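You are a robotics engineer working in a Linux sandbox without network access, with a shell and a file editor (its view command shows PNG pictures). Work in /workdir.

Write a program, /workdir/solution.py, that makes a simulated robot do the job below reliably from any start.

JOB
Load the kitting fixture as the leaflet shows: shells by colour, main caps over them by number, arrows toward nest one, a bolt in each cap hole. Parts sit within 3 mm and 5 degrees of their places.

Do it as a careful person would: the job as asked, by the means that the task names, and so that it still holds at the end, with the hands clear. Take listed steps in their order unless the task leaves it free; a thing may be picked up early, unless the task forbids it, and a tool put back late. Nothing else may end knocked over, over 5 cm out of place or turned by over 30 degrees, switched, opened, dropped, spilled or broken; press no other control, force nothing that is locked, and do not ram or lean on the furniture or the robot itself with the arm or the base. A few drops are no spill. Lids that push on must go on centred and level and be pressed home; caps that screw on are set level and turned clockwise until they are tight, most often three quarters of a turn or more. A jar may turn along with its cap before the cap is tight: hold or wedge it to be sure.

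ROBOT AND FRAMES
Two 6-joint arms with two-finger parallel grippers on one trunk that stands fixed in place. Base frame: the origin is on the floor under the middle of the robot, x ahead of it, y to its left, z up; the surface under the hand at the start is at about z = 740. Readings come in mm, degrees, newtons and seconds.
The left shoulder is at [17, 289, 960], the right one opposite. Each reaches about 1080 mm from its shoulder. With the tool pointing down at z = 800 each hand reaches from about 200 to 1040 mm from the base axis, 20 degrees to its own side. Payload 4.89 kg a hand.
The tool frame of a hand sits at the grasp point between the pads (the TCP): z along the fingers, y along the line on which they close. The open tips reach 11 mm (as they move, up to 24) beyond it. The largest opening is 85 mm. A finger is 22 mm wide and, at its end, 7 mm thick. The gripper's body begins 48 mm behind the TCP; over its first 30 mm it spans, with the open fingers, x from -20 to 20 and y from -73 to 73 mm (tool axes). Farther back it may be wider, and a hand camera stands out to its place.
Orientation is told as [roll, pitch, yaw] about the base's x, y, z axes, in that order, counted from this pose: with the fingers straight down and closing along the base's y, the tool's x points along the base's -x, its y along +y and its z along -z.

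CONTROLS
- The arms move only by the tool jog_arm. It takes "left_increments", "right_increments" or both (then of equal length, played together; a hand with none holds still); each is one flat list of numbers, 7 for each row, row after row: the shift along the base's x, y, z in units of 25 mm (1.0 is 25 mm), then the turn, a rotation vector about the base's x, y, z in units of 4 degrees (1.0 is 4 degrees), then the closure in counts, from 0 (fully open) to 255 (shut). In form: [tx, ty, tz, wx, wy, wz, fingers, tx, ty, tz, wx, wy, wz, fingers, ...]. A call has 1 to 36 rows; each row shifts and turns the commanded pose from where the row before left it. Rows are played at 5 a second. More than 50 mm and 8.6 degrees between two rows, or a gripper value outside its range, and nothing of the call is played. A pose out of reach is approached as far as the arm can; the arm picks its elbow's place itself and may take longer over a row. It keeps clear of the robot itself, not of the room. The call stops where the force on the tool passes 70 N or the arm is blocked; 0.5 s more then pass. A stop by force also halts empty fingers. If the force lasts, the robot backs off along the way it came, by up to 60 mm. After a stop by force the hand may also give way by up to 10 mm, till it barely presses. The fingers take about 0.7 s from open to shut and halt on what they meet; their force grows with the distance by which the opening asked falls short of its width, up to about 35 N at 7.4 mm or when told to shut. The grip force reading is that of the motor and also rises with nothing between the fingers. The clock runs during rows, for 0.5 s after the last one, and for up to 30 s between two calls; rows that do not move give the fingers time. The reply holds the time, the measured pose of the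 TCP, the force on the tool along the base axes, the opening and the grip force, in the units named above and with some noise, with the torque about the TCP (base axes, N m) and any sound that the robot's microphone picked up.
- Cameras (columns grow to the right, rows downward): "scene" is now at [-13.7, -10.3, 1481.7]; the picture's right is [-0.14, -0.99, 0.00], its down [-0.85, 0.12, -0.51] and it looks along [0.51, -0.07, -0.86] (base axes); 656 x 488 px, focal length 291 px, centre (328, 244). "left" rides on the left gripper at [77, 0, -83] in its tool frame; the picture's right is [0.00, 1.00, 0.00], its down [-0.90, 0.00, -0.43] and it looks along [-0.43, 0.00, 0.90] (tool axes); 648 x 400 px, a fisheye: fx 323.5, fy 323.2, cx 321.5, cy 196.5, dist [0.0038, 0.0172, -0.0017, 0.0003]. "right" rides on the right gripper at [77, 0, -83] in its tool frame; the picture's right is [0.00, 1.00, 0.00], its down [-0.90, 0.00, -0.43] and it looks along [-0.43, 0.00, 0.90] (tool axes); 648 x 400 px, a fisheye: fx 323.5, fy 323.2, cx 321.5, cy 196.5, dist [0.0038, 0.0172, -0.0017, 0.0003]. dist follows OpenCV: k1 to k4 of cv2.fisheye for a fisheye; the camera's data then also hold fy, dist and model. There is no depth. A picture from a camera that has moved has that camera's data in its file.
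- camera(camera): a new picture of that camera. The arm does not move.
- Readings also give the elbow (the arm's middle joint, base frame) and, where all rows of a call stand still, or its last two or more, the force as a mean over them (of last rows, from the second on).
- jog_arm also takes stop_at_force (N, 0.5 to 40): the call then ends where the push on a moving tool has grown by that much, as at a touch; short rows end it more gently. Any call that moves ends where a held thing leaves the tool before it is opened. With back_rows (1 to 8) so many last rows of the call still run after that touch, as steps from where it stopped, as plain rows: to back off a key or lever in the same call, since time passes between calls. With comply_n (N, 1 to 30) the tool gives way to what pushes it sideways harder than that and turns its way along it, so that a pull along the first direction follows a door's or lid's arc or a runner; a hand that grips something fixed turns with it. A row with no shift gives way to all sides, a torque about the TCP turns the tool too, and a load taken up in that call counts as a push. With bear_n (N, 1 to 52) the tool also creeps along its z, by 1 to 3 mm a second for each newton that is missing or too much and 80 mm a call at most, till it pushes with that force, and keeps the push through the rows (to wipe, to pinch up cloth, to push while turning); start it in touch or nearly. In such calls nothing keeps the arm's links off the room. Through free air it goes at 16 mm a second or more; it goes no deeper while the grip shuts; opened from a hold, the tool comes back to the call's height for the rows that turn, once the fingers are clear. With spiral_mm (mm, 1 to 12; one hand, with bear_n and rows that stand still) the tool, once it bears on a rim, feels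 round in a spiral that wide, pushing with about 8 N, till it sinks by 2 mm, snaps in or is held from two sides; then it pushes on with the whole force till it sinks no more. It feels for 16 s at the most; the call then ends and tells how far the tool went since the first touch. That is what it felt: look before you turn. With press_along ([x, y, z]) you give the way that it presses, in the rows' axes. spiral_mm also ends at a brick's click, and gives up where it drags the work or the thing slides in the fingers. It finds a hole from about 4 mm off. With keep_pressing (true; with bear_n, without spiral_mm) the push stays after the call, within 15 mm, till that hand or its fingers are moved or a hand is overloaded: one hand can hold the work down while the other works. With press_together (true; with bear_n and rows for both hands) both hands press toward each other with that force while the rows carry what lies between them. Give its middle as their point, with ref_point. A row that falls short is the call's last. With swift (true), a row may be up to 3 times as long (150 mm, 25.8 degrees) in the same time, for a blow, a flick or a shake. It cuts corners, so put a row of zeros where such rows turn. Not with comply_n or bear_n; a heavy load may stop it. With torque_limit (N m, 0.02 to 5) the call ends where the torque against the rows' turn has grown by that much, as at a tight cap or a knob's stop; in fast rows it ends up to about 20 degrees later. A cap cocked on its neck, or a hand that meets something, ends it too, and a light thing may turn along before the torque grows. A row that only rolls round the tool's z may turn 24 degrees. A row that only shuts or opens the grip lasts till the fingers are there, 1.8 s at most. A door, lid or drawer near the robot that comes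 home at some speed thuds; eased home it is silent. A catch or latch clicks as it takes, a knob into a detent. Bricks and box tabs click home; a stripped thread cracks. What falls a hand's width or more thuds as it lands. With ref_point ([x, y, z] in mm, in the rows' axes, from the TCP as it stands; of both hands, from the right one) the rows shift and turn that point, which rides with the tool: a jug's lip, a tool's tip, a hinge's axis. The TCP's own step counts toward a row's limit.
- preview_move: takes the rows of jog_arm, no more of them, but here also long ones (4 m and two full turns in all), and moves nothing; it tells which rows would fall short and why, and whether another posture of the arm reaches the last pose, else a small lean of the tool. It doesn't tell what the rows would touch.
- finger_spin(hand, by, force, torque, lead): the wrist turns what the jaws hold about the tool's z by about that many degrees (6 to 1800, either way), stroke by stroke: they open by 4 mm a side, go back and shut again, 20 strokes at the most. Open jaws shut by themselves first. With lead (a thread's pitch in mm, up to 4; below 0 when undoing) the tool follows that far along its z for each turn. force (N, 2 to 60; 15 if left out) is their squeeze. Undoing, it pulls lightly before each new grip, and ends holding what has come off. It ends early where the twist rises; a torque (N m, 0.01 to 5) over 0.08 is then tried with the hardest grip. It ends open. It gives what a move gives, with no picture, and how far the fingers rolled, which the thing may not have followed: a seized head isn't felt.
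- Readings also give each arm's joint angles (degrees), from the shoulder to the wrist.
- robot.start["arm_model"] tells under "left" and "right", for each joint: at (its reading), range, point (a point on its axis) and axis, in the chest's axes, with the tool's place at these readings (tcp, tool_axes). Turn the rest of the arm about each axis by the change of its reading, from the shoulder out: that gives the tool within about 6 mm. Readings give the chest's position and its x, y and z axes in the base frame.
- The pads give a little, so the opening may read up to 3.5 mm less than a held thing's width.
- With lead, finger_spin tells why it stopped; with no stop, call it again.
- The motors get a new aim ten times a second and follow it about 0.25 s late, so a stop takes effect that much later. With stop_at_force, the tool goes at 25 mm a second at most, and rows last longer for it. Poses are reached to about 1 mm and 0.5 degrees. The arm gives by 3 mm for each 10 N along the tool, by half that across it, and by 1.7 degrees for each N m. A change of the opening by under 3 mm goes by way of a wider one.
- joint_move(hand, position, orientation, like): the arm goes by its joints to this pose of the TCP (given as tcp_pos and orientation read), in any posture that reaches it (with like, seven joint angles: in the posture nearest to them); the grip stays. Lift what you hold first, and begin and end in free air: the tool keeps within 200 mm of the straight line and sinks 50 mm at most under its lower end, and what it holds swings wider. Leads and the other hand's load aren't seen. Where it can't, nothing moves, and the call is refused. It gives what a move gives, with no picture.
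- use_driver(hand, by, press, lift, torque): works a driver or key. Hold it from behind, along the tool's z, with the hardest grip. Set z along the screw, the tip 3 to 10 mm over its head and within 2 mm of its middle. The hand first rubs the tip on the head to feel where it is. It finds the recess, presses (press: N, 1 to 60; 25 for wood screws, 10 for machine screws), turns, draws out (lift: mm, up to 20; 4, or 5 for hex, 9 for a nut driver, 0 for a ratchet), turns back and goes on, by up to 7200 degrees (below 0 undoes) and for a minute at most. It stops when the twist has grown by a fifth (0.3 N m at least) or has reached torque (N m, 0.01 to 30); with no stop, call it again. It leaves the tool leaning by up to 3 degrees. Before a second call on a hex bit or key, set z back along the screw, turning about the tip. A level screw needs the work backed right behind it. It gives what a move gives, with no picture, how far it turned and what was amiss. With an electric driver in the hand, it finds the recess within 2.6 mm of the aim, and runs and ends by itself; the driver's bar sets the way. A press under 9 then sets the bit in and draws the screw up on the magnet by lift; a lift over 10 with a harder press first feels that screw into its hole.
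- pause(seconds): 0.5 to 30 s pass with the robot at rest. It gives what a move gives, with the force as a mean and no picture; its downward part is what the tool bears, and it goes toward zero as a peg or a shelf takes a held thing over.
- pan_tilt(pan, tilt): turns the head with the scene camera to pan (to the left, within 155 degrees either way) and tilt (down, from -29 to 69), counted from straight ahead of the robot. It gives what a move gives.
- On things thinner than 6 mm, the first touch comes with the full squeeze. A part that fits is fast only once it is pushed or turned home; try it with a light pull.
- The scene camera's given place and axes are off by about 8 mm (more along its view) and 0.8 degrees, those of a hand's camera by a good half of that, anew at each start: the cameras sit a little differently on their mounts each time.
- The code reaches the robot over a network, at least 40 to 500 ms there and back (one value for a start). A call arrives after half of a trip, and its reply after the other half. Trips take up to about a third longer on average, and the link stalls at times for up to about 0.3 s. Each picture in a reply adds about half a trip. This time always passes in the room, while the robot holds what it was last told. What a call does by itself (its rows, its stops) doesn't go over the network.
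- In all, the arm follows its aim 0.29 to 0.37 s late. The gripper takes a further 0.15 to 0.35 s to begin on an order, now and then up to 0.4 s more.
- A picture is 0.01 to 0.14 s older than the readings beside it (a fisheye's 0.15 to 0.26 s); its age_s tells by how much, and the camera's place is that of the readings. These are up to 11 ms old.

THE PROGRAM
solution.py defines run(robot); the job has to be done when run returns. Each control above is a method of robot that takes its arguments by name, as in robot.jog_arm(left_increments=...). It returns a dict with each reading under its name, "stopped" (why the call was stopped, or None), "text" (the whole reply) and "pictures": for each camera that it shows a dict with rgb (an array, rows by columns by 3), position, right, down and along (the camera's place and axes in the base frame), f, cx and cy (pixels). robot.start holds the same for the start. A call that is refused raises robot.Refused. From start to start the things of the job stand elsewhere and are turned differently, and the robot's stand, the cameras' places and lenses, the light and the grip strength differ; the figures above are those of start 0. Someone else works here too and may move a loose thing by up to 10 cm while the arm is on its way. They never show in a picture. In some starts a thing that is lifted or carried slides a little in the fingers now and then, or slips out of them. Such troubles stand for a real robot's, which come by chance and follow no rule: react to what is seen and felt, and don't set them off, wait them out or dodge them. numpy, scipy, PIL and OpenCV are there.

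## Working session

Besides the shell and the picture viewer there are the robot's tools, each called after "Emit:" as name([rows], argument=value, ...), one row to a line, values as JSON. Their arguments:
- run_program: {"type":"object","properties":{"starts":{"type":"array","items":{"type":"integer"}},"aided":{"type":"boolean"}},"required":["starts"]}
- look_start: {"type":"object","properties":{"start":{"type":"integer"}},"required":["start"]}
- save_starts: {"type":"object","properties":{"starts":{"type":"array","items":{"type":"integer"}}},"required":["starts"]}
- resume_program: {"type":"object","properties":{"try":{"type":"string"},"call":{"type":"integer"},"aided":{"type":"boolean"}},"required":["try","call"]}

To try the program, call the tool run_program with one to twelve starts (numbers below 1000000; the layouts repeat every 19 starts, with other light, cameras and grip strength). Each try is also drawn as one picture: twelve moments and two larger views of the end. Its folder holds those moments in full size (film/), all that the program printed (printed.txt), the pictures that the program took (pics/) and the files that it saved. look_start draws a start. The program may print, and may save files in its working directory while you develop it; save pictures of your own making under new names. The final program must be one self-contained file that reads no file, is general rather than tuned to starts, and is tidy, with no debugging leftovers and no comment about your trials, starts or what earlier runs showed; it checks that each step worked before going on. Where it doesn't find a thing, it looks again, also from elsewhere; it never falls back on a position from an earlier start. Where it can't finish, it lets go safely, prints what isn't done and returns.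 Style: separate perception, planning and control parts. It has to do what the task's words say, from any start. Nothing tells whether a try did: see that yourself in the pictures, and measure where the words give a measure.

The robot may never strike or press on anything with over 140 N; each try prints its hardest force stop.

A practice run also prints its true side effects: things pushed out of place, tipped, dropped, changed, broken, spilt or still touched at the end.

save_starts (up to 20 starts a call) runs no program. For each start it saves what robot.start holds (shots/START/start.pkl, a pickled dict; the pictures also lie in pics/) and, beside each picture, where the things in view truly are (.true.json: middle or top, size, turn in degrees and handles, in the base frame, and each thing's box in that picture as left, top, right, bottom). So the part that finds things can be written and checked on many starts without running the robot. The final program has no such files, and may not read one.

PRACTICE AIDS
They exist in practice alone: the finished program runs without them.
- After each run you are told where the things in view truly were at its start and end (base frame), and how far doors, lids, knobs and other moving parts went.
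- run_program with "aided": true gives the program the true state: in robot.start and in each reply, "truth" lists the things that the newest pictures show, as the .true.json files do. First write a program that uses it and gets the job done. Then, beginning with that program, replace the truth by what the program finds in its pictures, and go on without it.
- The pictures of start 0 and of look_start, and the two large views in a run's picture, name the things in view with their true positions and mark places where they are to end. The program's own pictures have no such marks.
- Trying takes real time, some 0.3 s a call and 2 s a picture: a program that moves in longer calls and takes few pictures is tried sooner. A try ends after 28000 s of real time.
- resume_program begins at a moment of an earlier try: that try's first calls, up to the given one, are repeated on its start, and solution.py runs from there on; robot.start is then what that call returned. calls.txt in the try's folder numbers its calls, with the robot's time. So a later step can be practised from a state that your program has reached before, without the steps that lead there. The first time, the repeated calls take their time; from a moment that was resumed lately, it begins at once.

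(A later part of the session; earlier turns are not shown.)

```bash
cd /workdir; cat src/p3_recognition.py
```

```text
# ======================================================================================
# Perception: finding the things
# ======================================================================================


class Sighting:
    """A pose found for a shape. It covers `area` pixels; the other measures are shares: of the shape
    that is `shown`, of its pixels that suit its looks, of those that nothing else explains, and of
    its edges that the pictures bear out."""

    def __init__(self, views, shape, pose):
        gain, suited, self.area, whole = evidence(views, shape, pose[None], 1500)[:, 0]
        self.shown = self.area / (whole + 1)
        self.pose, self.suits, self.adds = pose, suited / (self.area + 1), gain / (self.area + 1)
        edges = [edges_of(view, shape, pose, 3) for view in views]
        met = sum(e.weights @ ramp(np.abs(e.errors(pose)), 2, 1) for e in edges)
        self.traced = met / (1 + sum(e.lengths.sum() for e in edges))

    @property
    def merit(self):
        return self.area * (self.adds + 0.5 * (self.traced - 0.4))

    @property
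    def is_likely(self):
        return self.area > 100 and self.suits > 0.6

    @property
    def stands_out(self):
        return self.is_likely and self.adds > 0

    @property
    def is_good(self):
        return self.is_likely and self.adds > -0.15 and self.traced + 0.25 * self.adds > 0.44


def prepare(views, world, without=None):
    for view in views:
        view.expect(world.things(without), world)


def find_standing(views, shape, xs, ys, yaws):
    """The best place on a grid for a thing that stands upright on the bench."""
    x, y, yaw = (grid.ravel() for grid in np.meshgrid(xs, ys, yaws))
    guesses = frame(np.c_[x, y, np.full(len(x), BENCH_Z)], turn(np.outer(yaw, Z)))
    return Sighting(views, shape, climb(views, shape, guesses, np.array([14, 14, 0, 0, 0, 6]), rounds=16)[0])


def find_station(view, world):
    """Put the fixture, the bolt rack and the leaflet of the head's picture in the world; False if one is not seen."""
    fixture = fixture_shape([TINTED] * 5)
    found = find_standing([view], fixture, range(300, 850, 20), range(-350, 351, 16), range(-30, 31, 10))
    world.fixed = {"fixture": (fixture, found.pose, None)}
    x, y = found.pose[:2, 3]
    searches = [("rack", rack_shape(), None, (-250, 200), 600, range(-90, 90, 15)),
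                ("leaflet", leaflet_shape(), ANY, (90, 300), 250, range(-30, 31, 10))]
    for name, shape, look, (near, far), aside, yaws in searches:
        if found.stands_out:
            prepare([view], world)
            found = find_standing([view], shape, x + np.arange(near, far, 20), y + np.arange(-aside, aside, 20), yaws)
            world.fixed[name] = (shape, refine([view], shape, found.pose, np.array([15, 15, 0, 0, 0, 5])), look)
    return found.stands_out


def refine_fixed(views, world, name):
    """Improve the pose of the rack or the leaflet from the hands' pictures."""
    shape, pose, look = world.fixed.pop(name)
    prepare(views, world)
    spread = np.array([10, 10, 0, 0, 0, 2])
    pose = refine(views, shape, climb(views, shape, pose[None], spread, rounds=14)[0], spread)
    world.fixed[name] = (shape, pose, look)


def find_bench(views, world):
    """The corners of the bench's outline, from where its colour shows."""
    places = Terrain.places()[::4, ::4]
    points = np.concatenate([places, np.full(places.shape[:2] + (1,), BENCH_Z)], -1)
    green = np.zeros(places.shape[:2], np.uint8)
    for view in views:
        cells, inside = view.cells(view.project(points))
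        green |= inside & (view.suits[BENCH].take(cells) > 0.6)
    green = cv2.morphologyEx(green, cv2.MORPH_OPEN, np.ones((5, 5), np.uint8))
    _, regions, measures, _ = cv2.connectedComponentsWithStats(cv2.dilate(green, np.ones((5, 5), np.uint8)))
    seen = places[(green > 0) & (regions == 1 + measures[1:, cv2.CC_STAT_AREA].argmax())]
    local = (seen - world.fixture[:2, 3]) @ world.fixture[:2, :2]
    (near, right), (far, left) = np.percentile(local, (0.3, 99.7), axis=0)
    return rectangle(near - 4, far + 4, right - 4, left + 4) @ world.fixture[:2, :2].T + world.fixture[:2, 3]


def calibrate(views, world):
    """Fit the fixture's pose and the cameras' mounts together to the colour patches.

    Returns the pose, and the share of the patches' edges that it fits within a pixel.
    """
    shape, pose, _ = world.fixed["fixture"]
    patches, cameras = patches_shape([TINTED] * 5), list(dict.fromkeys(view.camera for view in views))
    edges = []
    for view in views:
        view.expect([], world)
        view.explained[:] = 0.5
        seen = climb([view], shape, pose[None], np.array([12, 12, 4, 0, 0, 1.5]), rounds=14)[0]
        view.expect([(shape, seen, None)], world)
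        edges.append(edges_of(view, patches, refine([view], patches, seen, np.array([5, 5, 5, 1, 1, 1])), 2))

    def adopt(values):
        for camera, own in zip(cameras, values[3:].reshape(-1, 9)):
            camera.mount, camera.shift = own[:6], own[6:]
        return pose @ frame((*values[:2], 0), turn(values[2] * Z))

    def errors_of(values):
        fixture = adopt(values)
        return np.concatenate([e.errors(fixture) for e in edges])

    spread = np.r_[30, 30, 5, np.tile(np.repeat([5, 0.6, 0.6], 3), len(cameras))]
    values = np.zeros(len(spread))
    for tolerance in (40, 8, 2.5, 1):
        values = fit_edges(errors_of, values, spread, np.concatenate([e.weights for e in edges]), tolerance)
        if tolerance < 8:
            for view in views:
                view.expect([(shape, adopt(values), None)], world)
            edges = [edges_of(view, patches, adopt(values), 2) for view in views]
    return adopt(values), np.mean(np.abs(errors_of(values)) < 1)


def fields(views, pose, half_sizes, step):
    """Each good view of a flat field in the x-y plane of a pose, with the pixels that it covers."""
    xs, ys = (np.arange(-half, half + 0.01, step) for half in half_sizes)
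    corners = apply(pose, np.c_[rectangle(xs[0], xs[-1], ys[0], ys[-1]), np.zeros(4)])
    for view in views:
        if unit(view.pose[:3, 3] - pose[:3, 3]) @ pose[:3, 2] > 0.45 and view.shows(corners).all():
            yield view, view.patch(pose, xs, ys), cv2.contourArea(view.project(corners).astype(np.float32))


def balance_on_labels(views, fixture):
    """Set each camera's white by the fixture's number labels."""
    for camera in {view.camera for view in views}:
        own = [view for view in views if view.camera is camera]
        whites = [np.percentile(patch, 70, axis=(0, 1)) for place in LABEL_PLACES
                  for _, patch, _ in fields(own, fixture @ frame(place), (9, 11), 1)]
        cast = np.median(whites, axis=0)
        camera.white = camera.white * cast / cast.mean()
        for view in own:
            view.balance()


def read_colours(views, fixture):
    """The colour of each nest's patch; None for one that is not clear."""
    colours = []
    for place in PATCH_PLACES:
        point = apply(fixture, place)
        votes = [view.suits[:TINTED].reshape(TINTED, -1)[:, view.cells(view.project(point))[0]]
                 for view in views if view.shows(point)]
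        share = np.mean(votes, axis=0) if votes else np.zeros(TINTED)
        colours.append(int(share.argmax()) if share.max() > 0.5 else None)
    return colours


def glyph(patch):
    """A label's digit at a standard place and size, as a vector of length one."""
    light = patch.mean(2)
    paper, dark = np.percentile(light, (75, 4))
    ink = np.clip((paper - light) / (paper - dark + 0.02) - 0.25, 0, 0.75)
    moments = cv2.moments(ink)
    mass = moments["m00"] + 1e-6
    scale = np.sqrt(moments["mu02"] / mass) / 6 + 1e-3
    warp = np.array([[scale, 0, moments["m10"] / mass - 12 * scale], [0, scale, moments["m01"] / mass - 14 * scale]])
    digit = cv2.warpAffine(ink, warp, (25, 29), flags=cv2.INTER_LINEAR | cv2.WARP_INVERSE_MAP)
    digit = cv2.GaussianBlur(digit, (0, 0), 1.0).ravel()
    return unit(digit - digit.mean())


def read_digits(views, fixture):
    """The nests' numbers as the fixture's labels show them, to compare the caps' numbers with."""
    found = [list(fields(views, fixture @ frame(place), (9.5, 10), 0.4)) for place in LABEL_PLACES]
    return np.array([unit(sum(glyph(patch) * area for _, patch, area in seen)) for seen in found])


def read_cap(views, world, pose):
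    """A cap's pose with the arrow the right way round, and how well each number fits its labels.

    Both ways round fit the body alike. Labels that no view shows give no score.
    """
    xs, ys = np.meshgrid(np.arange(-9, 9.1, 0.5), np.arange(-10, 10.1, 0.5), indexing="ij")
    outline = CAP_ARROW.astype(np.float32)
    arrow = np.array([cv2.pointPolygonTest(outline, point, False) > 0 for point in zip(xs.ravel(), ys.ravel())])
    pointing = unit(arrow * 1.0 - arrow[::-1])
    seen = fields(views, pose @ frame(CROWN_TOP * Z), (9, 10), 0.5)
    if sum(area * ramp(colour_measures(patch)[2], 0.1, 0.3).ravel() @ pointing for _, patch, area in seen) < 0:
        pose = pose @ frame(axes=turn(180 * Z))
    scores, total = np.zeros(5), 0
    for label in CAP_LABELS:
        for _, patch, area in fields(views, pose @ label, (5.4, 5.6), 0.25):
            if area > 120:
                scores, total = scores + area * (world.digits @ glyph(patch)), total + area
    return pose, scores / max(total, 1)


def resting(shape, axes, level=BENCH_Z):
    """Poses with given axes whose lowest point lies at a level, above the origin."""
    lowest = (axes[..., 2, :] @ shape.corners.T).min(-1)
    return frame(np.multiply.outer(level - lowest, Z), axes)


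def settled(part, pose):
    """A pose that is nearly one of lying flat on the bench, made exactly so. A bolt, which is the
    same all round, gets the spin that puts its y level."""
    if part.kind is BOLT:
        axis = pose[:3, 2]
        level = unit(np.cross(Z, axis)) if angle_to(axis, Z) > 8 else swing(Z, axis) @ Y
        return frame(pose[:3, 3], np.array([np.cross(level, axis), level, axis]).T)
    for rest in part.kind.rests:
        up = pose[:3, :3] @ rest[2]
        flat = resting(part.shape, swing(up, Z) @ pose[:3, :3])
        shift = apply(pose, part.shape.middle) - apply(flat, part.shape.middle)
        if angle_to(up, Z) < 5 and abs(shift[2]) < 3:
            return shifted(flat, shift * (1, 1, 0))
    return pose


def guesses_from(views, part, rng, count, anyhow):
    """Poses that put some point of a part on a pixel of its look that nothing known explains.

    It stands upright on the bench, or with `anyhow` lies in any way on anything.
    """
    shape, guesses = part.shape, []
    look = {SHELL: part.label, CAP: GREY, BOLT: BLACK}[part.kind]
    for view in views:
        odd = view.suits[look] - view.explained
        if anyhow and part.kind is SHELL:
            odd = np.maximum(odd, 0.6 * (view.suits[METAL] - view.explained))
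        rows, columns = np.nonzero(cv2.erode(odd, np.ones((2, 2), np.uint8)) > 0.25)
        if len(rows):
            chosen = rng.choice(len(rows), count, p=odd[rows, columns] ** 3 / np.sum(odd[rows, columns] ** 3))
            rests = part.kind.rests[rng.integers(len(part.kind.rests), size=count) * anyhow]
            tipped = anyhow & (rng.random(count) < 0.6)
            axes = turn(np.outer(rng.uniform(0, 360, count), Z)) @ rests
            axes = turn(rng.normal(size=(count, 3)) * 25 * tipped[:, None]) @ axes
            level = BENCH_Z + anyhow * rng.choice([0, 0, PLATE_TOP, NEST_FLOOR, RACK_TOP, 60], count)
            poses = resting(shape, axes, level)
            own = shape.points if anyhow else shape.points[shape.looks == look]
            points = np.einsum("nij,nj->ni", axes, own[rng.integers(len(own), size=count)]) + poses[:, :3, 3]
            hits = view.at_height(view.camera.rays[rows[chosen], columns[chosen]], points[:, 2])
            guesses.append(shifted(poses, hits - points))
    return np.concatenate(guesses) if guesses else np.zeros((0, 4, 4))


def find_upright(views, world, part):
    """The likeliest place of a part that stands upright on the bench, or None."""
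    prepare(views, world, part)
    guesses = guesses_from(views, part, np.random.default_rng(0), 1500, False)
    guesses = guesses[(world.from_edge(guesses[:, :3, 3]) > 0) & (world.ground.at(guesses[:, :3, 3]) < BENCH_Z + 1)]
    if not len(guesses):
        return None
    spread = np.array([5, 5, 0, 0, 0, 12])
    found = [Sighting(views, part.shape, pose) for pose in climb(views, part.shape, guesses, spread)]
    best = max(found, key=lambda sighting: sighting.stands_out * sighting.merit)
    best = Sighting(views, part.shape, refine(views, part.shape, best.pose, spread))
    return best if best.is_good else None


def find_fallen(views, world, part, near, within):
    """The likeliest pose of a part that lies anyhow within a distance of a point, or None."""
    prepare(views, world, part)
    shape, terrain = part.shape, world.terrain(part)
    points = shape.points[shape.probes(120)[0]]

    def plausibility(poses):
        placed = apply(poses, points)
        sunk = ramp(terrain.at(placed, -2) - placed[..., 2], 2, 8).mean(1)
        afloat = np.maximum((placed[..., 2] - terrain.at(placed, 4)).min(1) - 3, 0)
        return np.exp(-6 * sunk) / (1 + (afloat / 6) ** 2)

    def weigh(poses, gains):
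        return np.minimum(gains, gains * plausibility(poses))

    guesses = guesses_from(views, part, np.random.default_rng(len(views)), 12000, True)
    middles = apply(guesses, shape.middle[None])[:, 0]
    guesses = guesses[(np.linalg.norm((middles - near)[:, :2], axis=1) < within) & (world.from_edge(middles) > 0)]
    guesses = guesses[np.argsort(-plausibility(guesses), kind="stable")[:12000]]
    poses = np.zeros((0, 4, 4))
    if len(guesses):
        poses = climb(views, shape, guesses, np.array([6, 6, 5, 12, 12, 12]), weigh=weigh, keep=40, rounds=14)
        poses = climb(views, shape, poses, np.array([3, 3, 3, 12, 12, 12]), weigh=weigh, keep=4)
    found = [Sighting(views, shape, refine(views, shape, pose, np.array([2, 2, 2, 4, 4, 4]))) for pose in poses]
    for seat in world.vacant(world.seats(part) + world.rack_holes() * (part.kind is BOLT), part):
        if views and np.linalg.norm((seat[:3, 3] - near)[:2]) < within:
            found.append(Sighting(views, shape, refine(views, shape, seat, np.array([1, 1, 0.3, 1, 1, 1]))))
    found = [sighting for sighting in found if sighting.is_good]
    return max(found, key=lambda sighting: sighting.merit, default=None)


def track(views, world, part, pose, spread):
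    """Find a part again near a pose."""
    prepare(views, world, part)
    spread = np.asarray(spread, float)
    near = climb(views, part.shape, pose[None], spread, rounds=7)[0]
    return Sighting(views, part.shape, refine(views, part.shape, near, spread, expected=pose))


def fit_in_hand(view, shape, tool, start, expected):
    """The pads leave a part free only to slide along them and to turn about the line on which they close."""
    return refine([view], shape, start, np.array([3, 0.4, 3, 0.7, 8, 0.7]), tool[:3, :3], expected)


def find_in_hand(view, world, part, tool, held):
    """How a part sits between the fingers, as a sighting in the base frame."""
    prepare([view], world, part)
    shape, expected = part.shape, tool @ held
    steady = Sighting([view], shape, fit_in_hand(view, shape, tool, expected, expected))
    edges = edges_of(view, shape, steady.pose, 2)
    if not len(edges.points):
        return steady
    slides = product(np.arange(-9, 9.1, 1.5), [0], np.arange(-9, 12.1, 1.5), [0], np.arange(-24, 24.1, 1.5), [0])
    pads = tool @ frame(12 * Z)
    guesses = pads @ nudge(np.array(list(slides))) @ inverse(pads) @ steady.pose
    starts = climb([view], shape, guesses, np.array([1.5, 0, 1.5, 0, 2, 0]), tool[:3, :3], keep=5, rounds=6,
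                   weigh=lambda poses, gains: gains + steady.area * edges.share_at(poses))
    slid = max((Sighting([view], shape, fit_in_hand(view, shape, tool, start, start)) for start in starts[:2]),
               key=lambda sighting: sighting.merit)
    return slid if slid.merit > steady.merit + 0.015 * steady.area else steady
```

```bash
cd /workdir; cat src/p4_planning.py src/p5_control.py
```

```text
# ======================================================================================
# Planning: reach, grasps, places and paths
# ======================================================================================

FULLY_OPEN = 85
GREATEST_LEAN = 52
CAMERA_IN_TOOL = np.array([77.0, 0.0, -83.0])
CAMERA_SLANT = 25.5


def lean_of(tools):
    return angle_to(tools[..., :3, 2], -Z)


def askew_of(tools):
    """How far from level the fingers close."""
    return np.abs(90 - angle_to(tools[..., :3, 1], Z))


class Arm:
    """Where an arm can go, from the lengths of its links."""

    TOOL, WRIST, SIDEWAYS, SHORTEST, LONGEST, GREATEST_SPIN = 242.0, 100.0, 133.3, 163.0, 808.0, 170.0

    def __init__(self, side, start):
        self.side, self.sign = side, 1 if side == "left" else -1
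        self.shoulder = np.add(start["chest position"], start["arm_model"][side]["point"][0])
        self.parked = frame((450, 650 * self.sign, 1010), FINGERS_DOWN)

    def wrist(self, tools):
        """The middle of the wrist, the way along its middle link, and the way from there to the forearm."""
        middle = tools[..., :3, 3] - self.TOOL * tools[..., :3, 2]
        out = np.maximum(np.linalg.norm((middle - self.shoulder)[..., :2], axis=-1), self.SIDEWAYS)
        bearing = np.radians(heading(middle - self.shoulder)) + self.sign * np.arcsin(self.SIDEWAYS / out)
        sideways = np.stack([-np.sin(bearing), np.cos(bearing), 0 * bearing], -1)
        return middle, unit(np.cross(sideways, tools[..., :3, 2])), self.sign * sideways

    def posture(self, tools):
        """How far the arm is stretched, and the angle of its last joint."""
        middle, link, sideways = self.wrist(tools)
        along, across = tools[..., :3, 2], tools[..., :3, 0]
        stretch = np.linalg.norm(middle + self.WRIST * link + self.SIDEWAYS * sideways - self.shoulder, axis=-1)
        spin = np.arctan2((np.cross(across, link) * along).sum(-1), (link * across).sum(-1))
        outside = np.linalg.norm((middle - self.shoulder)[..., :2], axis=-1) > self.SIDEWAYS + 10
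        return stretch * outside, np.degrees(spin)

    def wrist_room(self, tools, terrain):
        """How far the wrist's housings could sink before they touch."""
        middle, link, sideways = self.wrist(tools)
        balls = np.array([middle + back * link + aside * sideways
                          for back, aside in ((60, 0), (125, 0), (self.WRIST, 70), (self.WRIST, 140))])
        return (balls[..., 2] - terrain.at(balls, 44)).min(0) - 58

    def spans(self, tools):
        """Whether poses are neither too near, nor too far, nor up against the other arm's shoulder."""
        stretch = self.posture(tools)[0]
        other = np.linalg.norm(tools[..., :2, 3] - self.shoulder[:2] * (1, -1), axis=-1)
        return (stretch > self.SHORTEST) & (stretch < self.LONGEST) & (other > 275)

    def strain(self, tools, terrain):
        """A cost for poses near the limits of the arm; endless for those beyond."""
        stretch, spin = self.posture(tools)
        cost = np.maximum(stretch - 740, 0) / 30 + np.maximum(190 - stretch, 0) / 15 + np.maximum(np.abs(spin) - 140, 0) / 30
        usable = self.spans(tools) & (np.abs(spin) < self.GREATEST_SPIN - 6) & (lean_of(tools) < GREATEST_LEAN)
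        return np.where(usable & (self.wrist_room(tools, terrain) > 8), cost, np.inf)

    def strain_with_lift(self, tools, terrain):
        return self.strain(tools, terrain) + self.strain(shifted(tools, 70 * Z), terrain)


class Grasps:
    """Ways to hold a shape: the tool's pose in the shape's frame, the width held, and a cost.

    A family of grasps closes along one direction on some points, from all round. Its spots say
    where on the pads a point may lie: how far off their middle and how far from their tips.
    """

    def __init__(self, shape, families):
        rows, body = [], shape.points[shape.probes(400)[0]]
        for closing, width, points, spots in families:
            reach, start = finger_reach(width), Z if closing[1] else Y
            for (point, point_cost), (across, depth, spot_cost), angle, sign in product(
                    points, spots, range(0, 360, 15), (1, -1)):
                along = turn(angle * closing) @ start
                axes = np.array([np.cross(sign * closing, along), sign * closing, along]).T
                tool = frame(point + axes @ (-across, 0, depth - reach), axes)
                x, y, z = apply(inverse(tool), body).T
                in_the_way = (np.abs(x) < 12.5) & (np.abs(np.abs(y) - width / 2 - 19) < 17.5) & (z < reach + 1)
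                if z.min() > -44 and not in_the_way.any():
                    rows.append((tool, width, point_cost + spot_cost))
        self.tools, self.widths, self.costs = (np.array(column) for column in zip(*rows))

    def spun(self, spins):
        """Add the same grasps turned about the shape's z."""
        self.tools = (frame(axes=turn(np.outer(spins, Z)))[:, None] @ self.tools).reshape(-1, 4, 4)
        self.widths, self.costs = np.tile(self.widths, len(spins)), np.tile(self.costs, len(spins))
        return self


@cache
def grasps_of(kind):
    corners = [(7, 4, 3), (-7, 4, 3)]
    if kind is SHELL:
        on_arch = [(25.2 * turn(angle * Y) @ Z, abs(angle) / 15) for angle in (0, 35, -35, 65, -65)]
        sides = (Y, 19, on_arch, [(0, 13, 0), (0, 7, 1.5), *corners])
        feet = (X, 52, [(4 * Z, 6)], [(0, 8, 0), (0, 4, 1), *corners, (0, -4.5, 8)])
        walls = [(radial, 5, [(23.9 * radial, 14)], [(0, 4, 0), (0, -4.5, 4)]) for radial in turn(np.outer((-55, 0, 55), Y)) @ Z]
        return Grasps(shell_shape(RED), [sides, feet, *walls])
    if kind is CAP:
        spots = [(0, 16, 0), (0, 9, 1.5), (5, 6, 4), (-5, 6, 4), (0, -3.5, 8)]
        flanks = (Y, 24, [(40 * Z, 0), ((-42, 0, 26), 5), ((42, 0, 26), 5)], spots)
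        bosses = (Z, 49, [((x, 0, HOLE_TOP / 2), 6) for x in (-42, 42)], spots)
        return Grasps(cap_shape(), [flanks, bosses, (Z, 35, [(41.5 * Z, 4)], spots)])
    head = (Y, 18, [(87.5 * Z, 0)], [(0, 17, 0), (0, 4, 2), *corners])
    shank = (Y, 9, [(54 * Z, 6), (42 * Z, 8)], [(0, 10, 0), (0, 4, 1), *corners])
    rim = (Z, 12, [(86.7 * Z, 16)], [(0, -5.5, 0), (5, -5.5, 1), (-5, -5.5, 1)])
    return Grasps(bolt_shape(), [head, shank, rim]).spun((0, 12, 30, 60, 90, 120, 150, 168))


class Transfer:
    """A plan to take a part with an arm and to put it down at a pose."""

    def __init__(self, arm, pick, grasp, width, opening):
        self.arm, self.pick, self.grasp, self.width, self.opening = arm, pick, grasp, width, opening

    def aim_at(self, part):
        """Follow the part to where it is now. On a bolt, which is round, the hand keeps its side."""
        if part.kind is BOLT:
            was = self.pick @ inverse(self.grasp)
            self.grasp = frame(axes=part.pose[:3, :3].T @ swing(was[:3, 2], part.pose[:3, 2]) @ was[:3, :3]) @ self.grasp
        self.pick = part.pose @ self.grasp


class Release:
    """Where a held part is to end, how far over that it is let go, and how wide the fingers open.

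    The hand feels its way down from `entry` over that, and may stop short by `slack`.
    """

    def __init__(self, seat, fall, opening, may_fall, entry):
        self.seat, self.fall, self.opening = seat, fall, opening
        self.entry, self.slack = max(entry - fall, 0), may_fall - fall + 3.5

    def tool(self, held, rise=0):
        return shifted(self.seat @ inverse(held), (self.fall + rise) * Z)


class Planner:
    def __init__(self, world, arms):
        self.world, self.arms = world, arms

    # ---- where to look from

    def viewpoint(self, arm, target, azimuth, slant, distance):
        """A free tool pose whose camera looks at a target, from as near the wished side as can be; or None."""
        terrain = self.world.terrain()
        for farther, aside, steeper in product((0, 40, 90), (0, 25, -25), (0, 20, -20)):
            axes = turn((azimuth + aside) * Z) @ turn((CAMERA_SLANT - slant + steeper) * Y) @ FINGERS_DOWN
            sight = axes @ turn(-CAMERA_SLANT * Y) @ Z
            tool = frame(target - (distance + farther) * sight - axes @ CAMERA_IN_TOOL, axes)
            if arm.strain(tool, terrain) < 2 and terrain.clearance(tool, hand_points(FULLY_OPEN), 10) > 30:
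                return tool
        return None

    # ---- how to hold a part and where to put it

    @staticmethod
    def finger_room(tools, widths, terrain, allowed):
        """For each tool pose, the widest useful opening at which the hand is free once it is raised
        by no more than is allowed (0 if there is none), and that rise."""
        openings, rises = np.zeros(len(tools), int), np.zeros(len(tools))
        for width, play in product(np.unique(widths), (20, 10)):
            open_to = int(min(width + play, FULLY_OPEN))
            chosen = np.flatnonzero((widths == width) & (openings == 0))
            room = np.minimum(terrain.clearance(tools[chosen], hand_points(open_to), 2 + play // 10),
                              terrain.clearance(tools[chosen], hand_points(int(width)), -2))
            free = room + allowed >= 1
            openings[chosen[free]], rises[chosen[free]] = open_to, np.maximum(1 - room[free], 0)
        return openings, rises

    def free_spots(self, part, near):
        """A few places on the bench with room all round, within the reach of both arms."""
        taken = (self.world.terrain(part).heights > BENCH_Z + 1) | (self.world.inland < 20)
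        room = np.minimum(cv2.distanceTransform(np.uint8(~taken), cv2.DIST_L2, 3) * Terrain.CELL, 85)[::5, ::5]
        places = Terrain.places()[::5, ::5]
        tools = frame(np.dstack([places, 0 * room + BENCH_Z + 60]), FINGERS_DOWN)
        merit = room - np.linalg.norm(places - near[:2], axis=-1) / 30 - sum(20 * ~arm.spans(tools) for arm in self.arms)
        spots = []
        while len(spots) < 5 and merit.max() > 0:
            best = np.unravel_index(merit.argmax(), merit.shape)
            if room[best] > part.shape.radius + 5:
                spots.append((*places[best], 0))
            merit[np.linalg.norm(places - places[best], axis=-1) < 110] = -1
        return np.reshape(spots, (-1, 3))

    def can_be_turned(self, part, poses, rests, terrain):
        """For each pose of a part, whether an arm has room for a firm grasp that turns it to one of the rests."""
        grasps = grasps_of(part.kind)
        useful = (lean_of(frame(axes=rests)[:, None] @ grasps.tools) < GREATEST_LEAN).any(0) & (grasps.costs < 11)
        picks = poses[:, None] @ grasps.tools[useful]
        rows, columns = np.nonzero((lean_of(picks) < GREATEST_LEAN) & (askew_of(picks) < 8))
        picks, widths = picks[rows, columns], grasps.widths[useful][columns]
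        easy = np.min([arm.strain_with_lift(picks, terrain) for arm in self.arms], axis=0) < 3
        roomy = self.finger_room(picks[easy], widths[easy], terrain, 0)[0] >= widths[easy] + 20
        return np.isin(np.arange(len(poses)), rows[easy][roomy])

    def destinations(self, part, near, terrain):
        """Sets of poses to bring a part to, the most useful first: its seats, then places from which
        it is easier to seat. Each comes with costs, the fall allowed and the height of entry."""
        kind, world = part.kind, self.world

        def with_spins(poses, costs):
            return (np.array(poses)[:, None] @ kind.spins).reshape(-1, 4, 4), np.repeat(costs, len(kind.spins))

        for seats in [world.ready_seats(part)] + ([world.rack_holes()] if kind is BOLT else []):
            seats = world.vacant(seats, part)
            if seats:
                yield *with_spins(seats, range(len(seats))), kind.may_fall[0], kind.entry
        spots, yaws = self.free_spots(part, near), turn(np.outer(range(0, 360, 30), Z))
        for better, rests in zip([np.eye(3)[None], *kind.stages], kind.stages):
            poses = resting(part.shape, (yaws[:, None] @ rests).reshape(-1, 3, 3))
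            poses = shifted(poses, -apply(poses, part.shape.middle[None])[:, 0] * (1, 1, 0))
            poses = (frame(spots)[:, None] @ poses).reshape(-1, 4, 4)
            handy = np.flatnonzero(self.can_be_turned(part, poses, better, terrain))
            if len(handy):
                yield *with_spins(poses[handy], handy * len(spots) // len(poses)), kind.may_fall[1], 10

    def releases(self, part, destination, holds, terrain):
        """Pairs of a hold and a release at a destination, cheapest first.

        A hold is an arm, the tool's pose now or at the pick, the grasp, its width and a cost.
        """
        seats, seat_costs, may_fall, entry = destination
        costs = np.zeros((len(holds), len(seats)))
        for row, (arm, pick, grasp, _, cost) in zip(costs, holds):
            tools = seats @ grasp
            turned = np.abs(arm.posture(tools)[1] - arm.posture(pick)[1])
            row[:] = (cost + seat_costs + arm.strain_with_lift(tools, terrain) + turned / 200
                      + (lean_of(tools) / 13) ** 2 + np.abs(heading(-tools[:, :3, 0])) / 100)
        order = np.argsort(costs, axis=None, kind="stable")[:min(np.isfinite(costs).sum(), 4000)]
        for at in range(0, len(order), 50):
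            rows, columns = np.unravel_index(order[at:at + 50], costs.shape)
            tools = seats[columns] @ np.array([holds[row][2] for row in rows])
            openings, falls = self.finger_room(tools, np.array([holds[row][3] for row in rows]), terrain, may_fall)
            for i in np.flatnonzero(openings):
                yield rows[i], Release(seats[columns[i]], falls[i], openings[i], may_fall, entry)

    def transfers(self, part, tools_now, busy_arm):
        """For each kind of destination, the ways to get a part there: pairs of a transfer and a release."""
        terrain, grasps = self.world.terrain(part), grasps_of(part.kind)
        picks = part.pose @ grasps.tools
        askew = askew_of(picks)
        chosen = np.flatnonzero((lean_of(picks) < GREATEST_LEAN) & (askew < 40))
        openings = self.finger_room(picks[chosen], grasps.widths[chosen], terrain, 0)[0]
        holds, plans = [], []
        for arm, (i, opening) in product(self.arms, zip(chosen, openings)):
            pick, width = picks[i], grasps.widths[i]
            cost = grasps.costs[i] + (lean_of(pick) / 16) ** 2 + (askew[i] / 20) ** 2 + 3 * (opening < width + 20)
            cost += arm.strain_with_lift(pick, terrain) + 1.5 * (arm is not busy_arm)
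            if opening and np.isfinite(cost):
                cost += abs(arm.posture(pick)[1] - arm.posture(tools_now[arm.side])[1]) / 300
                holds.append((arm, pick, grasps.tools[i], width, cost))
                plans.append(Transfer(arm, pick, grasps.tools[i], width, opening))
        for destination in self.destinations(part, part.pose[:3, 3], terrain):
            yield ((plans[row], release) for row, release in self.releases(part, destination, holds, terrain))

    def releases_of_held(self, part, arm, tool, held, width):
        """For each kind of destination, the ways to put down a part as it is held."""
        terrain, hold = self.world.terrain(part), (arm, tool, inverse(held), width, 0)
        for destination in self.destinations(part, tool[:3, 3], terrain):
            yield (release for _, release in self.releases(part, destination, [hold], terrain))

    # ---- how to get there

    def corners(self, arm, start, end, terrain, load_radius):
        """The corners of the cheapest way over the bench. It keeps off tall things, and a load stays
        over the bare bench as long as it can, where a fall would do least harm."""
        places = Terrain.places()[2::5, 2::5]
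        heights = terrain.heights.reshape(len(places), 5, -1, 5).max((1, 3)) - BENCH_Z

        def within(radius):
            return cv2.dilate(heights, cv2.getStructuringElement(cv2.MORPH_ELLIPSE, (2 * int(radius / 10) + 1,) * 2))

        def spanned(height):
            return arm.spans(frame(np.dstack([places, 0 * heights + BENCH_Z + height]), FINGERS_DOWN))

        tolls = 1 + 20.0 * (within(100) > 145) + 30.0 * ~spanned(170)
        if load_radius:
            tolls += within(load_radius + 12) / 12 + 3 * (within(170) > 200) + 3 * ~spanned(60)
            tolls += 5 * ramp(self.world.from_edge(places), 110, 30)
        nodes = np.vstack([start[:2], end[:2], places[::5, ::5][(spanned(170) & (self.world.from_edge(places) > 0))[::5, ::5]]])
        nodes = nodes[np.linalg.norm(nodes - start[:2], axis=1) + np.linalg.norm(nodes - end[:2], axis=1)
                      < np.linalg.norm(start[:2] - end[:2]) + 450].astype(np.float32)
        shares = np.linspace(0.01, 0.99, 40, dtype=np.float32)[:, None]
        rows, columns = Terrain.cells(nodes[:, None, None] * (1 - shares) + nodes[None, :, None] * shares)
        costs = tolls[rows // 5, columns // 5].mean(-1) * np.linalg.norm(nodes[:, None] - nodes, axis=-1) + 40
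        following, way = dijkstra(costs, indices=1, return_predecessors=True)[1], [0]
        while way[-1] != 1:
            way.append(following[way[-1]])
        return np.vstack([start[:2], nodes[way[1:-1]], end[:2]])

    def path(self, arm, start, end, gap, load=None, room=30):
        """Tool poses from one pose to another with `room` under the hand and its load; None if the arm
        cannot follow. The load is given as points in the tool frame."""
        terrain, body = self.world.terrain(), hand_points(*gap)
        lowest = BENCH_Z + 150 if load is None else 0
        radius = 0 if load is None else np.ptp(load @ end[:2, :3].T, axis=0).max() / 2
        body = body if load is None else np.vstack([body, load])
        corners = self.corners(arm, start[:3, 3], end[:3, 3], terrain, radius)
        marks = np.r_[0, np.cumsum(np.linalg.norm(np.diff(corners, axis=0), axis=1) + 1e-3)]
        leans = [turn_of(swing(-Z, pose[:3, 2])) for pose in (start, end)]
        yaws = [heading(-(turn(-lean) @ pose[:3, 0])) for lean, pose in zip(leans, (start, end))]
        short = wrapped(yaws[1] - yaws[0])
        for yaw in (short, short - 360 * np.sign(short)):
            count = int(max(marks[-1] / 8, (abs(yaw) + np.linalg.norm(leans[1] - leans[0])) / 3)) + 2
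            along = np.linspace(0, marks[-1], count)
            share = ramp(along, 0, max(marks[-1] - 120, 0.6 * marks[-1]))[:, None]
            axes = turn(leans[0] + share * (leans[1] - leans[0])) @ turn((yaws[0] + share * yaw) * Z) @ FINGERS_DOWN
            poses = frame(np.c_[np.interp(along, marks, corners[:, 0]), np.interp(along, marks, corners[:, 1]), 0 * along], axes)
            heights = room - np.minimum(terrain.clearance(poses, body, 8), arm.wrist_room(poses, terrain))
            heights = np.maximum(heights, min(lowest, max(start[2, 3], end[2, 3])))
            heights[[0, -1]] = np.maximum(heights[[0, -1]], (start[2, 3], end[2, 3]))
            for _ in range(12):
                heights += 15 * (arm.posture(shifted(poses, np.outer(heights, Z)))[0] < arm.SHORTEST)
            slack = np.maximum(np.abs(along[:, None] - along) - 20, 0)
            poses = shifted(poses, np.outer((heights - 0.8 * slack).max(1), Z))
            stretch, spin = arm.posture(poses)
            if np.abs(spin).max() < arm.GREATEST_SPIN + 3 and stretch.min() > arm.SHORTEST - 5 and stretch.max() < arm.LONGEST + 5:
                return [*poses, end]
        return None


# ======================================================================================
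# Control: moving the arms and taking pictures
# ======================================================================================


class Setback(Exception):
    """A step did not work; it can be tried again."""


class Blocked(Setback):
    """A part does not go into its place."""


class GiveUp(Exception):
    """The job cannot be finished."""


def in_steps(start, poses, step, degrees=8.0):
    """The fewest poses that follow a path closely and lie no farther apart than one row may."""
    dense = [start]
    for pose in poses:
        first = dense[-1]
        change = np.r_[pose[:3, 3] - first[:3, 3], turn_of(pose[:3, :3] @ first[:3, :3].T)]
        count = int(max(np.linalg.norm(change[:3]) / step, np.linalg.norm(change[3:]) / degrees)) + 1
        dense += [frame(first[:3, 3] + change[:3] * k / count, turn(change[3:] * k / count) @ first[:3, :3])
                  for k in range(1, count + 1)]
    kept = [0]
    for i in range(2, len(dense)):
        distance, angle = apart(dense[kept[-1]], dense[i])
        passed = np.array([pose[:3, 3] for pose in dense[kept[-1]:i + 1]]) - dense[kept[-1]][:3, 3]
        if distance > step or angle > degrees or np.linalg.norm(np.cross(passed, unit(passed[-1])), axis=1).max() > 2:
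            kept.append(i - 1)
    return [dense[i] for i in kept[1:]] + [dense[-1]]


def rows_for(start, poses, closure):
    rows = []
    for before, pose in zip([start, *poses], poses):
        rows.append([*(pose[:3, 3] - before[:3, 3]) / 25, *turn_of(pose[:3, :3] @ before[:3, :3].T) / 4, closure])
    return rows


class Rig:
    """The robot, with its latest readings."""

    def __init__(self, robot):
        self.robot, self.readings = robot, robot.start
        self.cameras = {name: Camera() for name in ("left", "right", "scene")}
        self.hands = {side: Hand(self, Arm(side, robot.start)) for side in ("left", "right")}

    def picture(self, name):
        picture = self.robot.camera(camera=name)["pictures"][name]
        grippers = [(gripper_shape(3 * round(hand.gap / 3)), hand.tool, None) for hand in self.hands.values()]
        return View(picture, self.cameras[name], grippers)

    def turn_head(self, pan, tilt):
        self.readings = self.robot.pan_tilt(pan=float(pan), tilt=float(tilt))


class Hand:
    """One arm with its gripper. Every move is counted from the measured pose, so errors do not add up."""

    def __init__(self, rig, arm):
        self.rig, self.arm, self.side = rig, arm, arm.side
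        self.opening, self.held_width = FULLY_OPEN, None

    @property
    def tool(self):
        angles = self.rig.readings[f"{self.side}_orientation"]
        axes = Rotation.from_euler("xyz", angles, degrees=True).as_matrix() @ FINGERS_DOWN
        return frame(self.rig.readings[f"{self.side}_tcp_pos"] + self.rig.cameras[self.side].shift, axes)

    @property
    def gap(self):
        return self.rig.readings[f"{self.side}_finger_gap"]

    @property
    def closure(self):
        return (FULLY_OPEN - self.opening) * 3

    def increments(self, rows):
        return {f"{self.side}_increments": [float(value) for row in rows for value in row]}

    def play(self, rows, **options):
        """Play rows; True if they ended at the touch that was asked for."""
        for at in range(0, len(rows), 36):
            reply = self.rig.readings = self.rig.robot.jog_arm(**self.increments(rows[at:at + 36]), **options)
            stopped = reply["stopped"] or ""
            if self.held_width and ("left the tool" in stopped or self.gap < max(self.held_width - 7, 1.2)):
                self.held_width = None
                raise Setback("it slipped out of the fingers")
            if stopped and options:
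                return True
            if stopped or any("out of reach" in key for key in reply):
                raise Setback(f"the {self.side} arm stopped: {stopped or 'out of reach'}")
        return False

    def rest(self, count):
        return [[0] * 6 + [self.closure]] * count

    def follow(self, poses, step=45, **options):
        """Move along poses, waiting at sharp corners so that they are not cut."""
        rows = []
        for row in rows_for(self.tool, in_steps(self.tool, poses, step), self.closure):
            last, this = np.array((rows or [row])[-1][:3]), np.array(row[:3])
            if min(np.linalg.norm(last), np.linalg.norm(this)) > 0.1 and angle_to(unit(last), unit(this)) > 65:
                rows += self.rest(1)
            rows.append(row)
        return self.play(rows + self.rest(2), **options)

    def can_follow(self, poses):
        """Ask the robot whether it could go along poses."""
        for step in (60, 100, 160, 400):
            chosen = np.flatnonzero(np.diff(np.cumsum([max(distance, 2.5 * angle) for distance, angle in map(
                apart, [self.tool, *poses], poses)]) // step, append=np.inf))
            if len(chosen) <= 36:
                break
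        try:
            reply = self.rig.robot.preview_move(**self.increments(rows_for(self.tool, [poses[i] for i in chosen], self.closure)))
        except self.rig.robot.Refused:
            return False
        return "fall short" not in reply["text"]

    def settle_at(self, pose, tolerance=0.5):
        """Go to a pose nearby and correct until the hand is there."""
        for _ in range(4):
            error = self.tool[:3, 3] - pose[:3, 3]
            if np.linalg.norm(error * (1, 1, 0.3)) < tolerance and apart(self.tool, pose)[1] < tolerance:
                break
            self.follow([pose], 25)

    def feel_to(self, pose, force):
        """Go slowly to a pose, or until something is touched; how far short the hand ends."""
        self.follow([pose], 5, stop_at_force=force)
        return np.linalg.norm(self.tool[:3, 3] - pose[:3, 3])

    def feel_for_hole(self, direction):
        self.play(self.rest(2), bear_n=6, spiral_mm=4, press_along=[float(value) for value in direction])

    def set_fingers(self, opening):
        self.opening, self.held_width = opening, None
        self.play(self.rest(5))

    def close_on(self, width):
        """Shut the fingers; True if they hold something of about this width."""
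        self.set_fingers(0)
        self.held_width = width if max(width - 6, 1.2) < self.gap < width + 6 else None
        return self.held_width is not None
```

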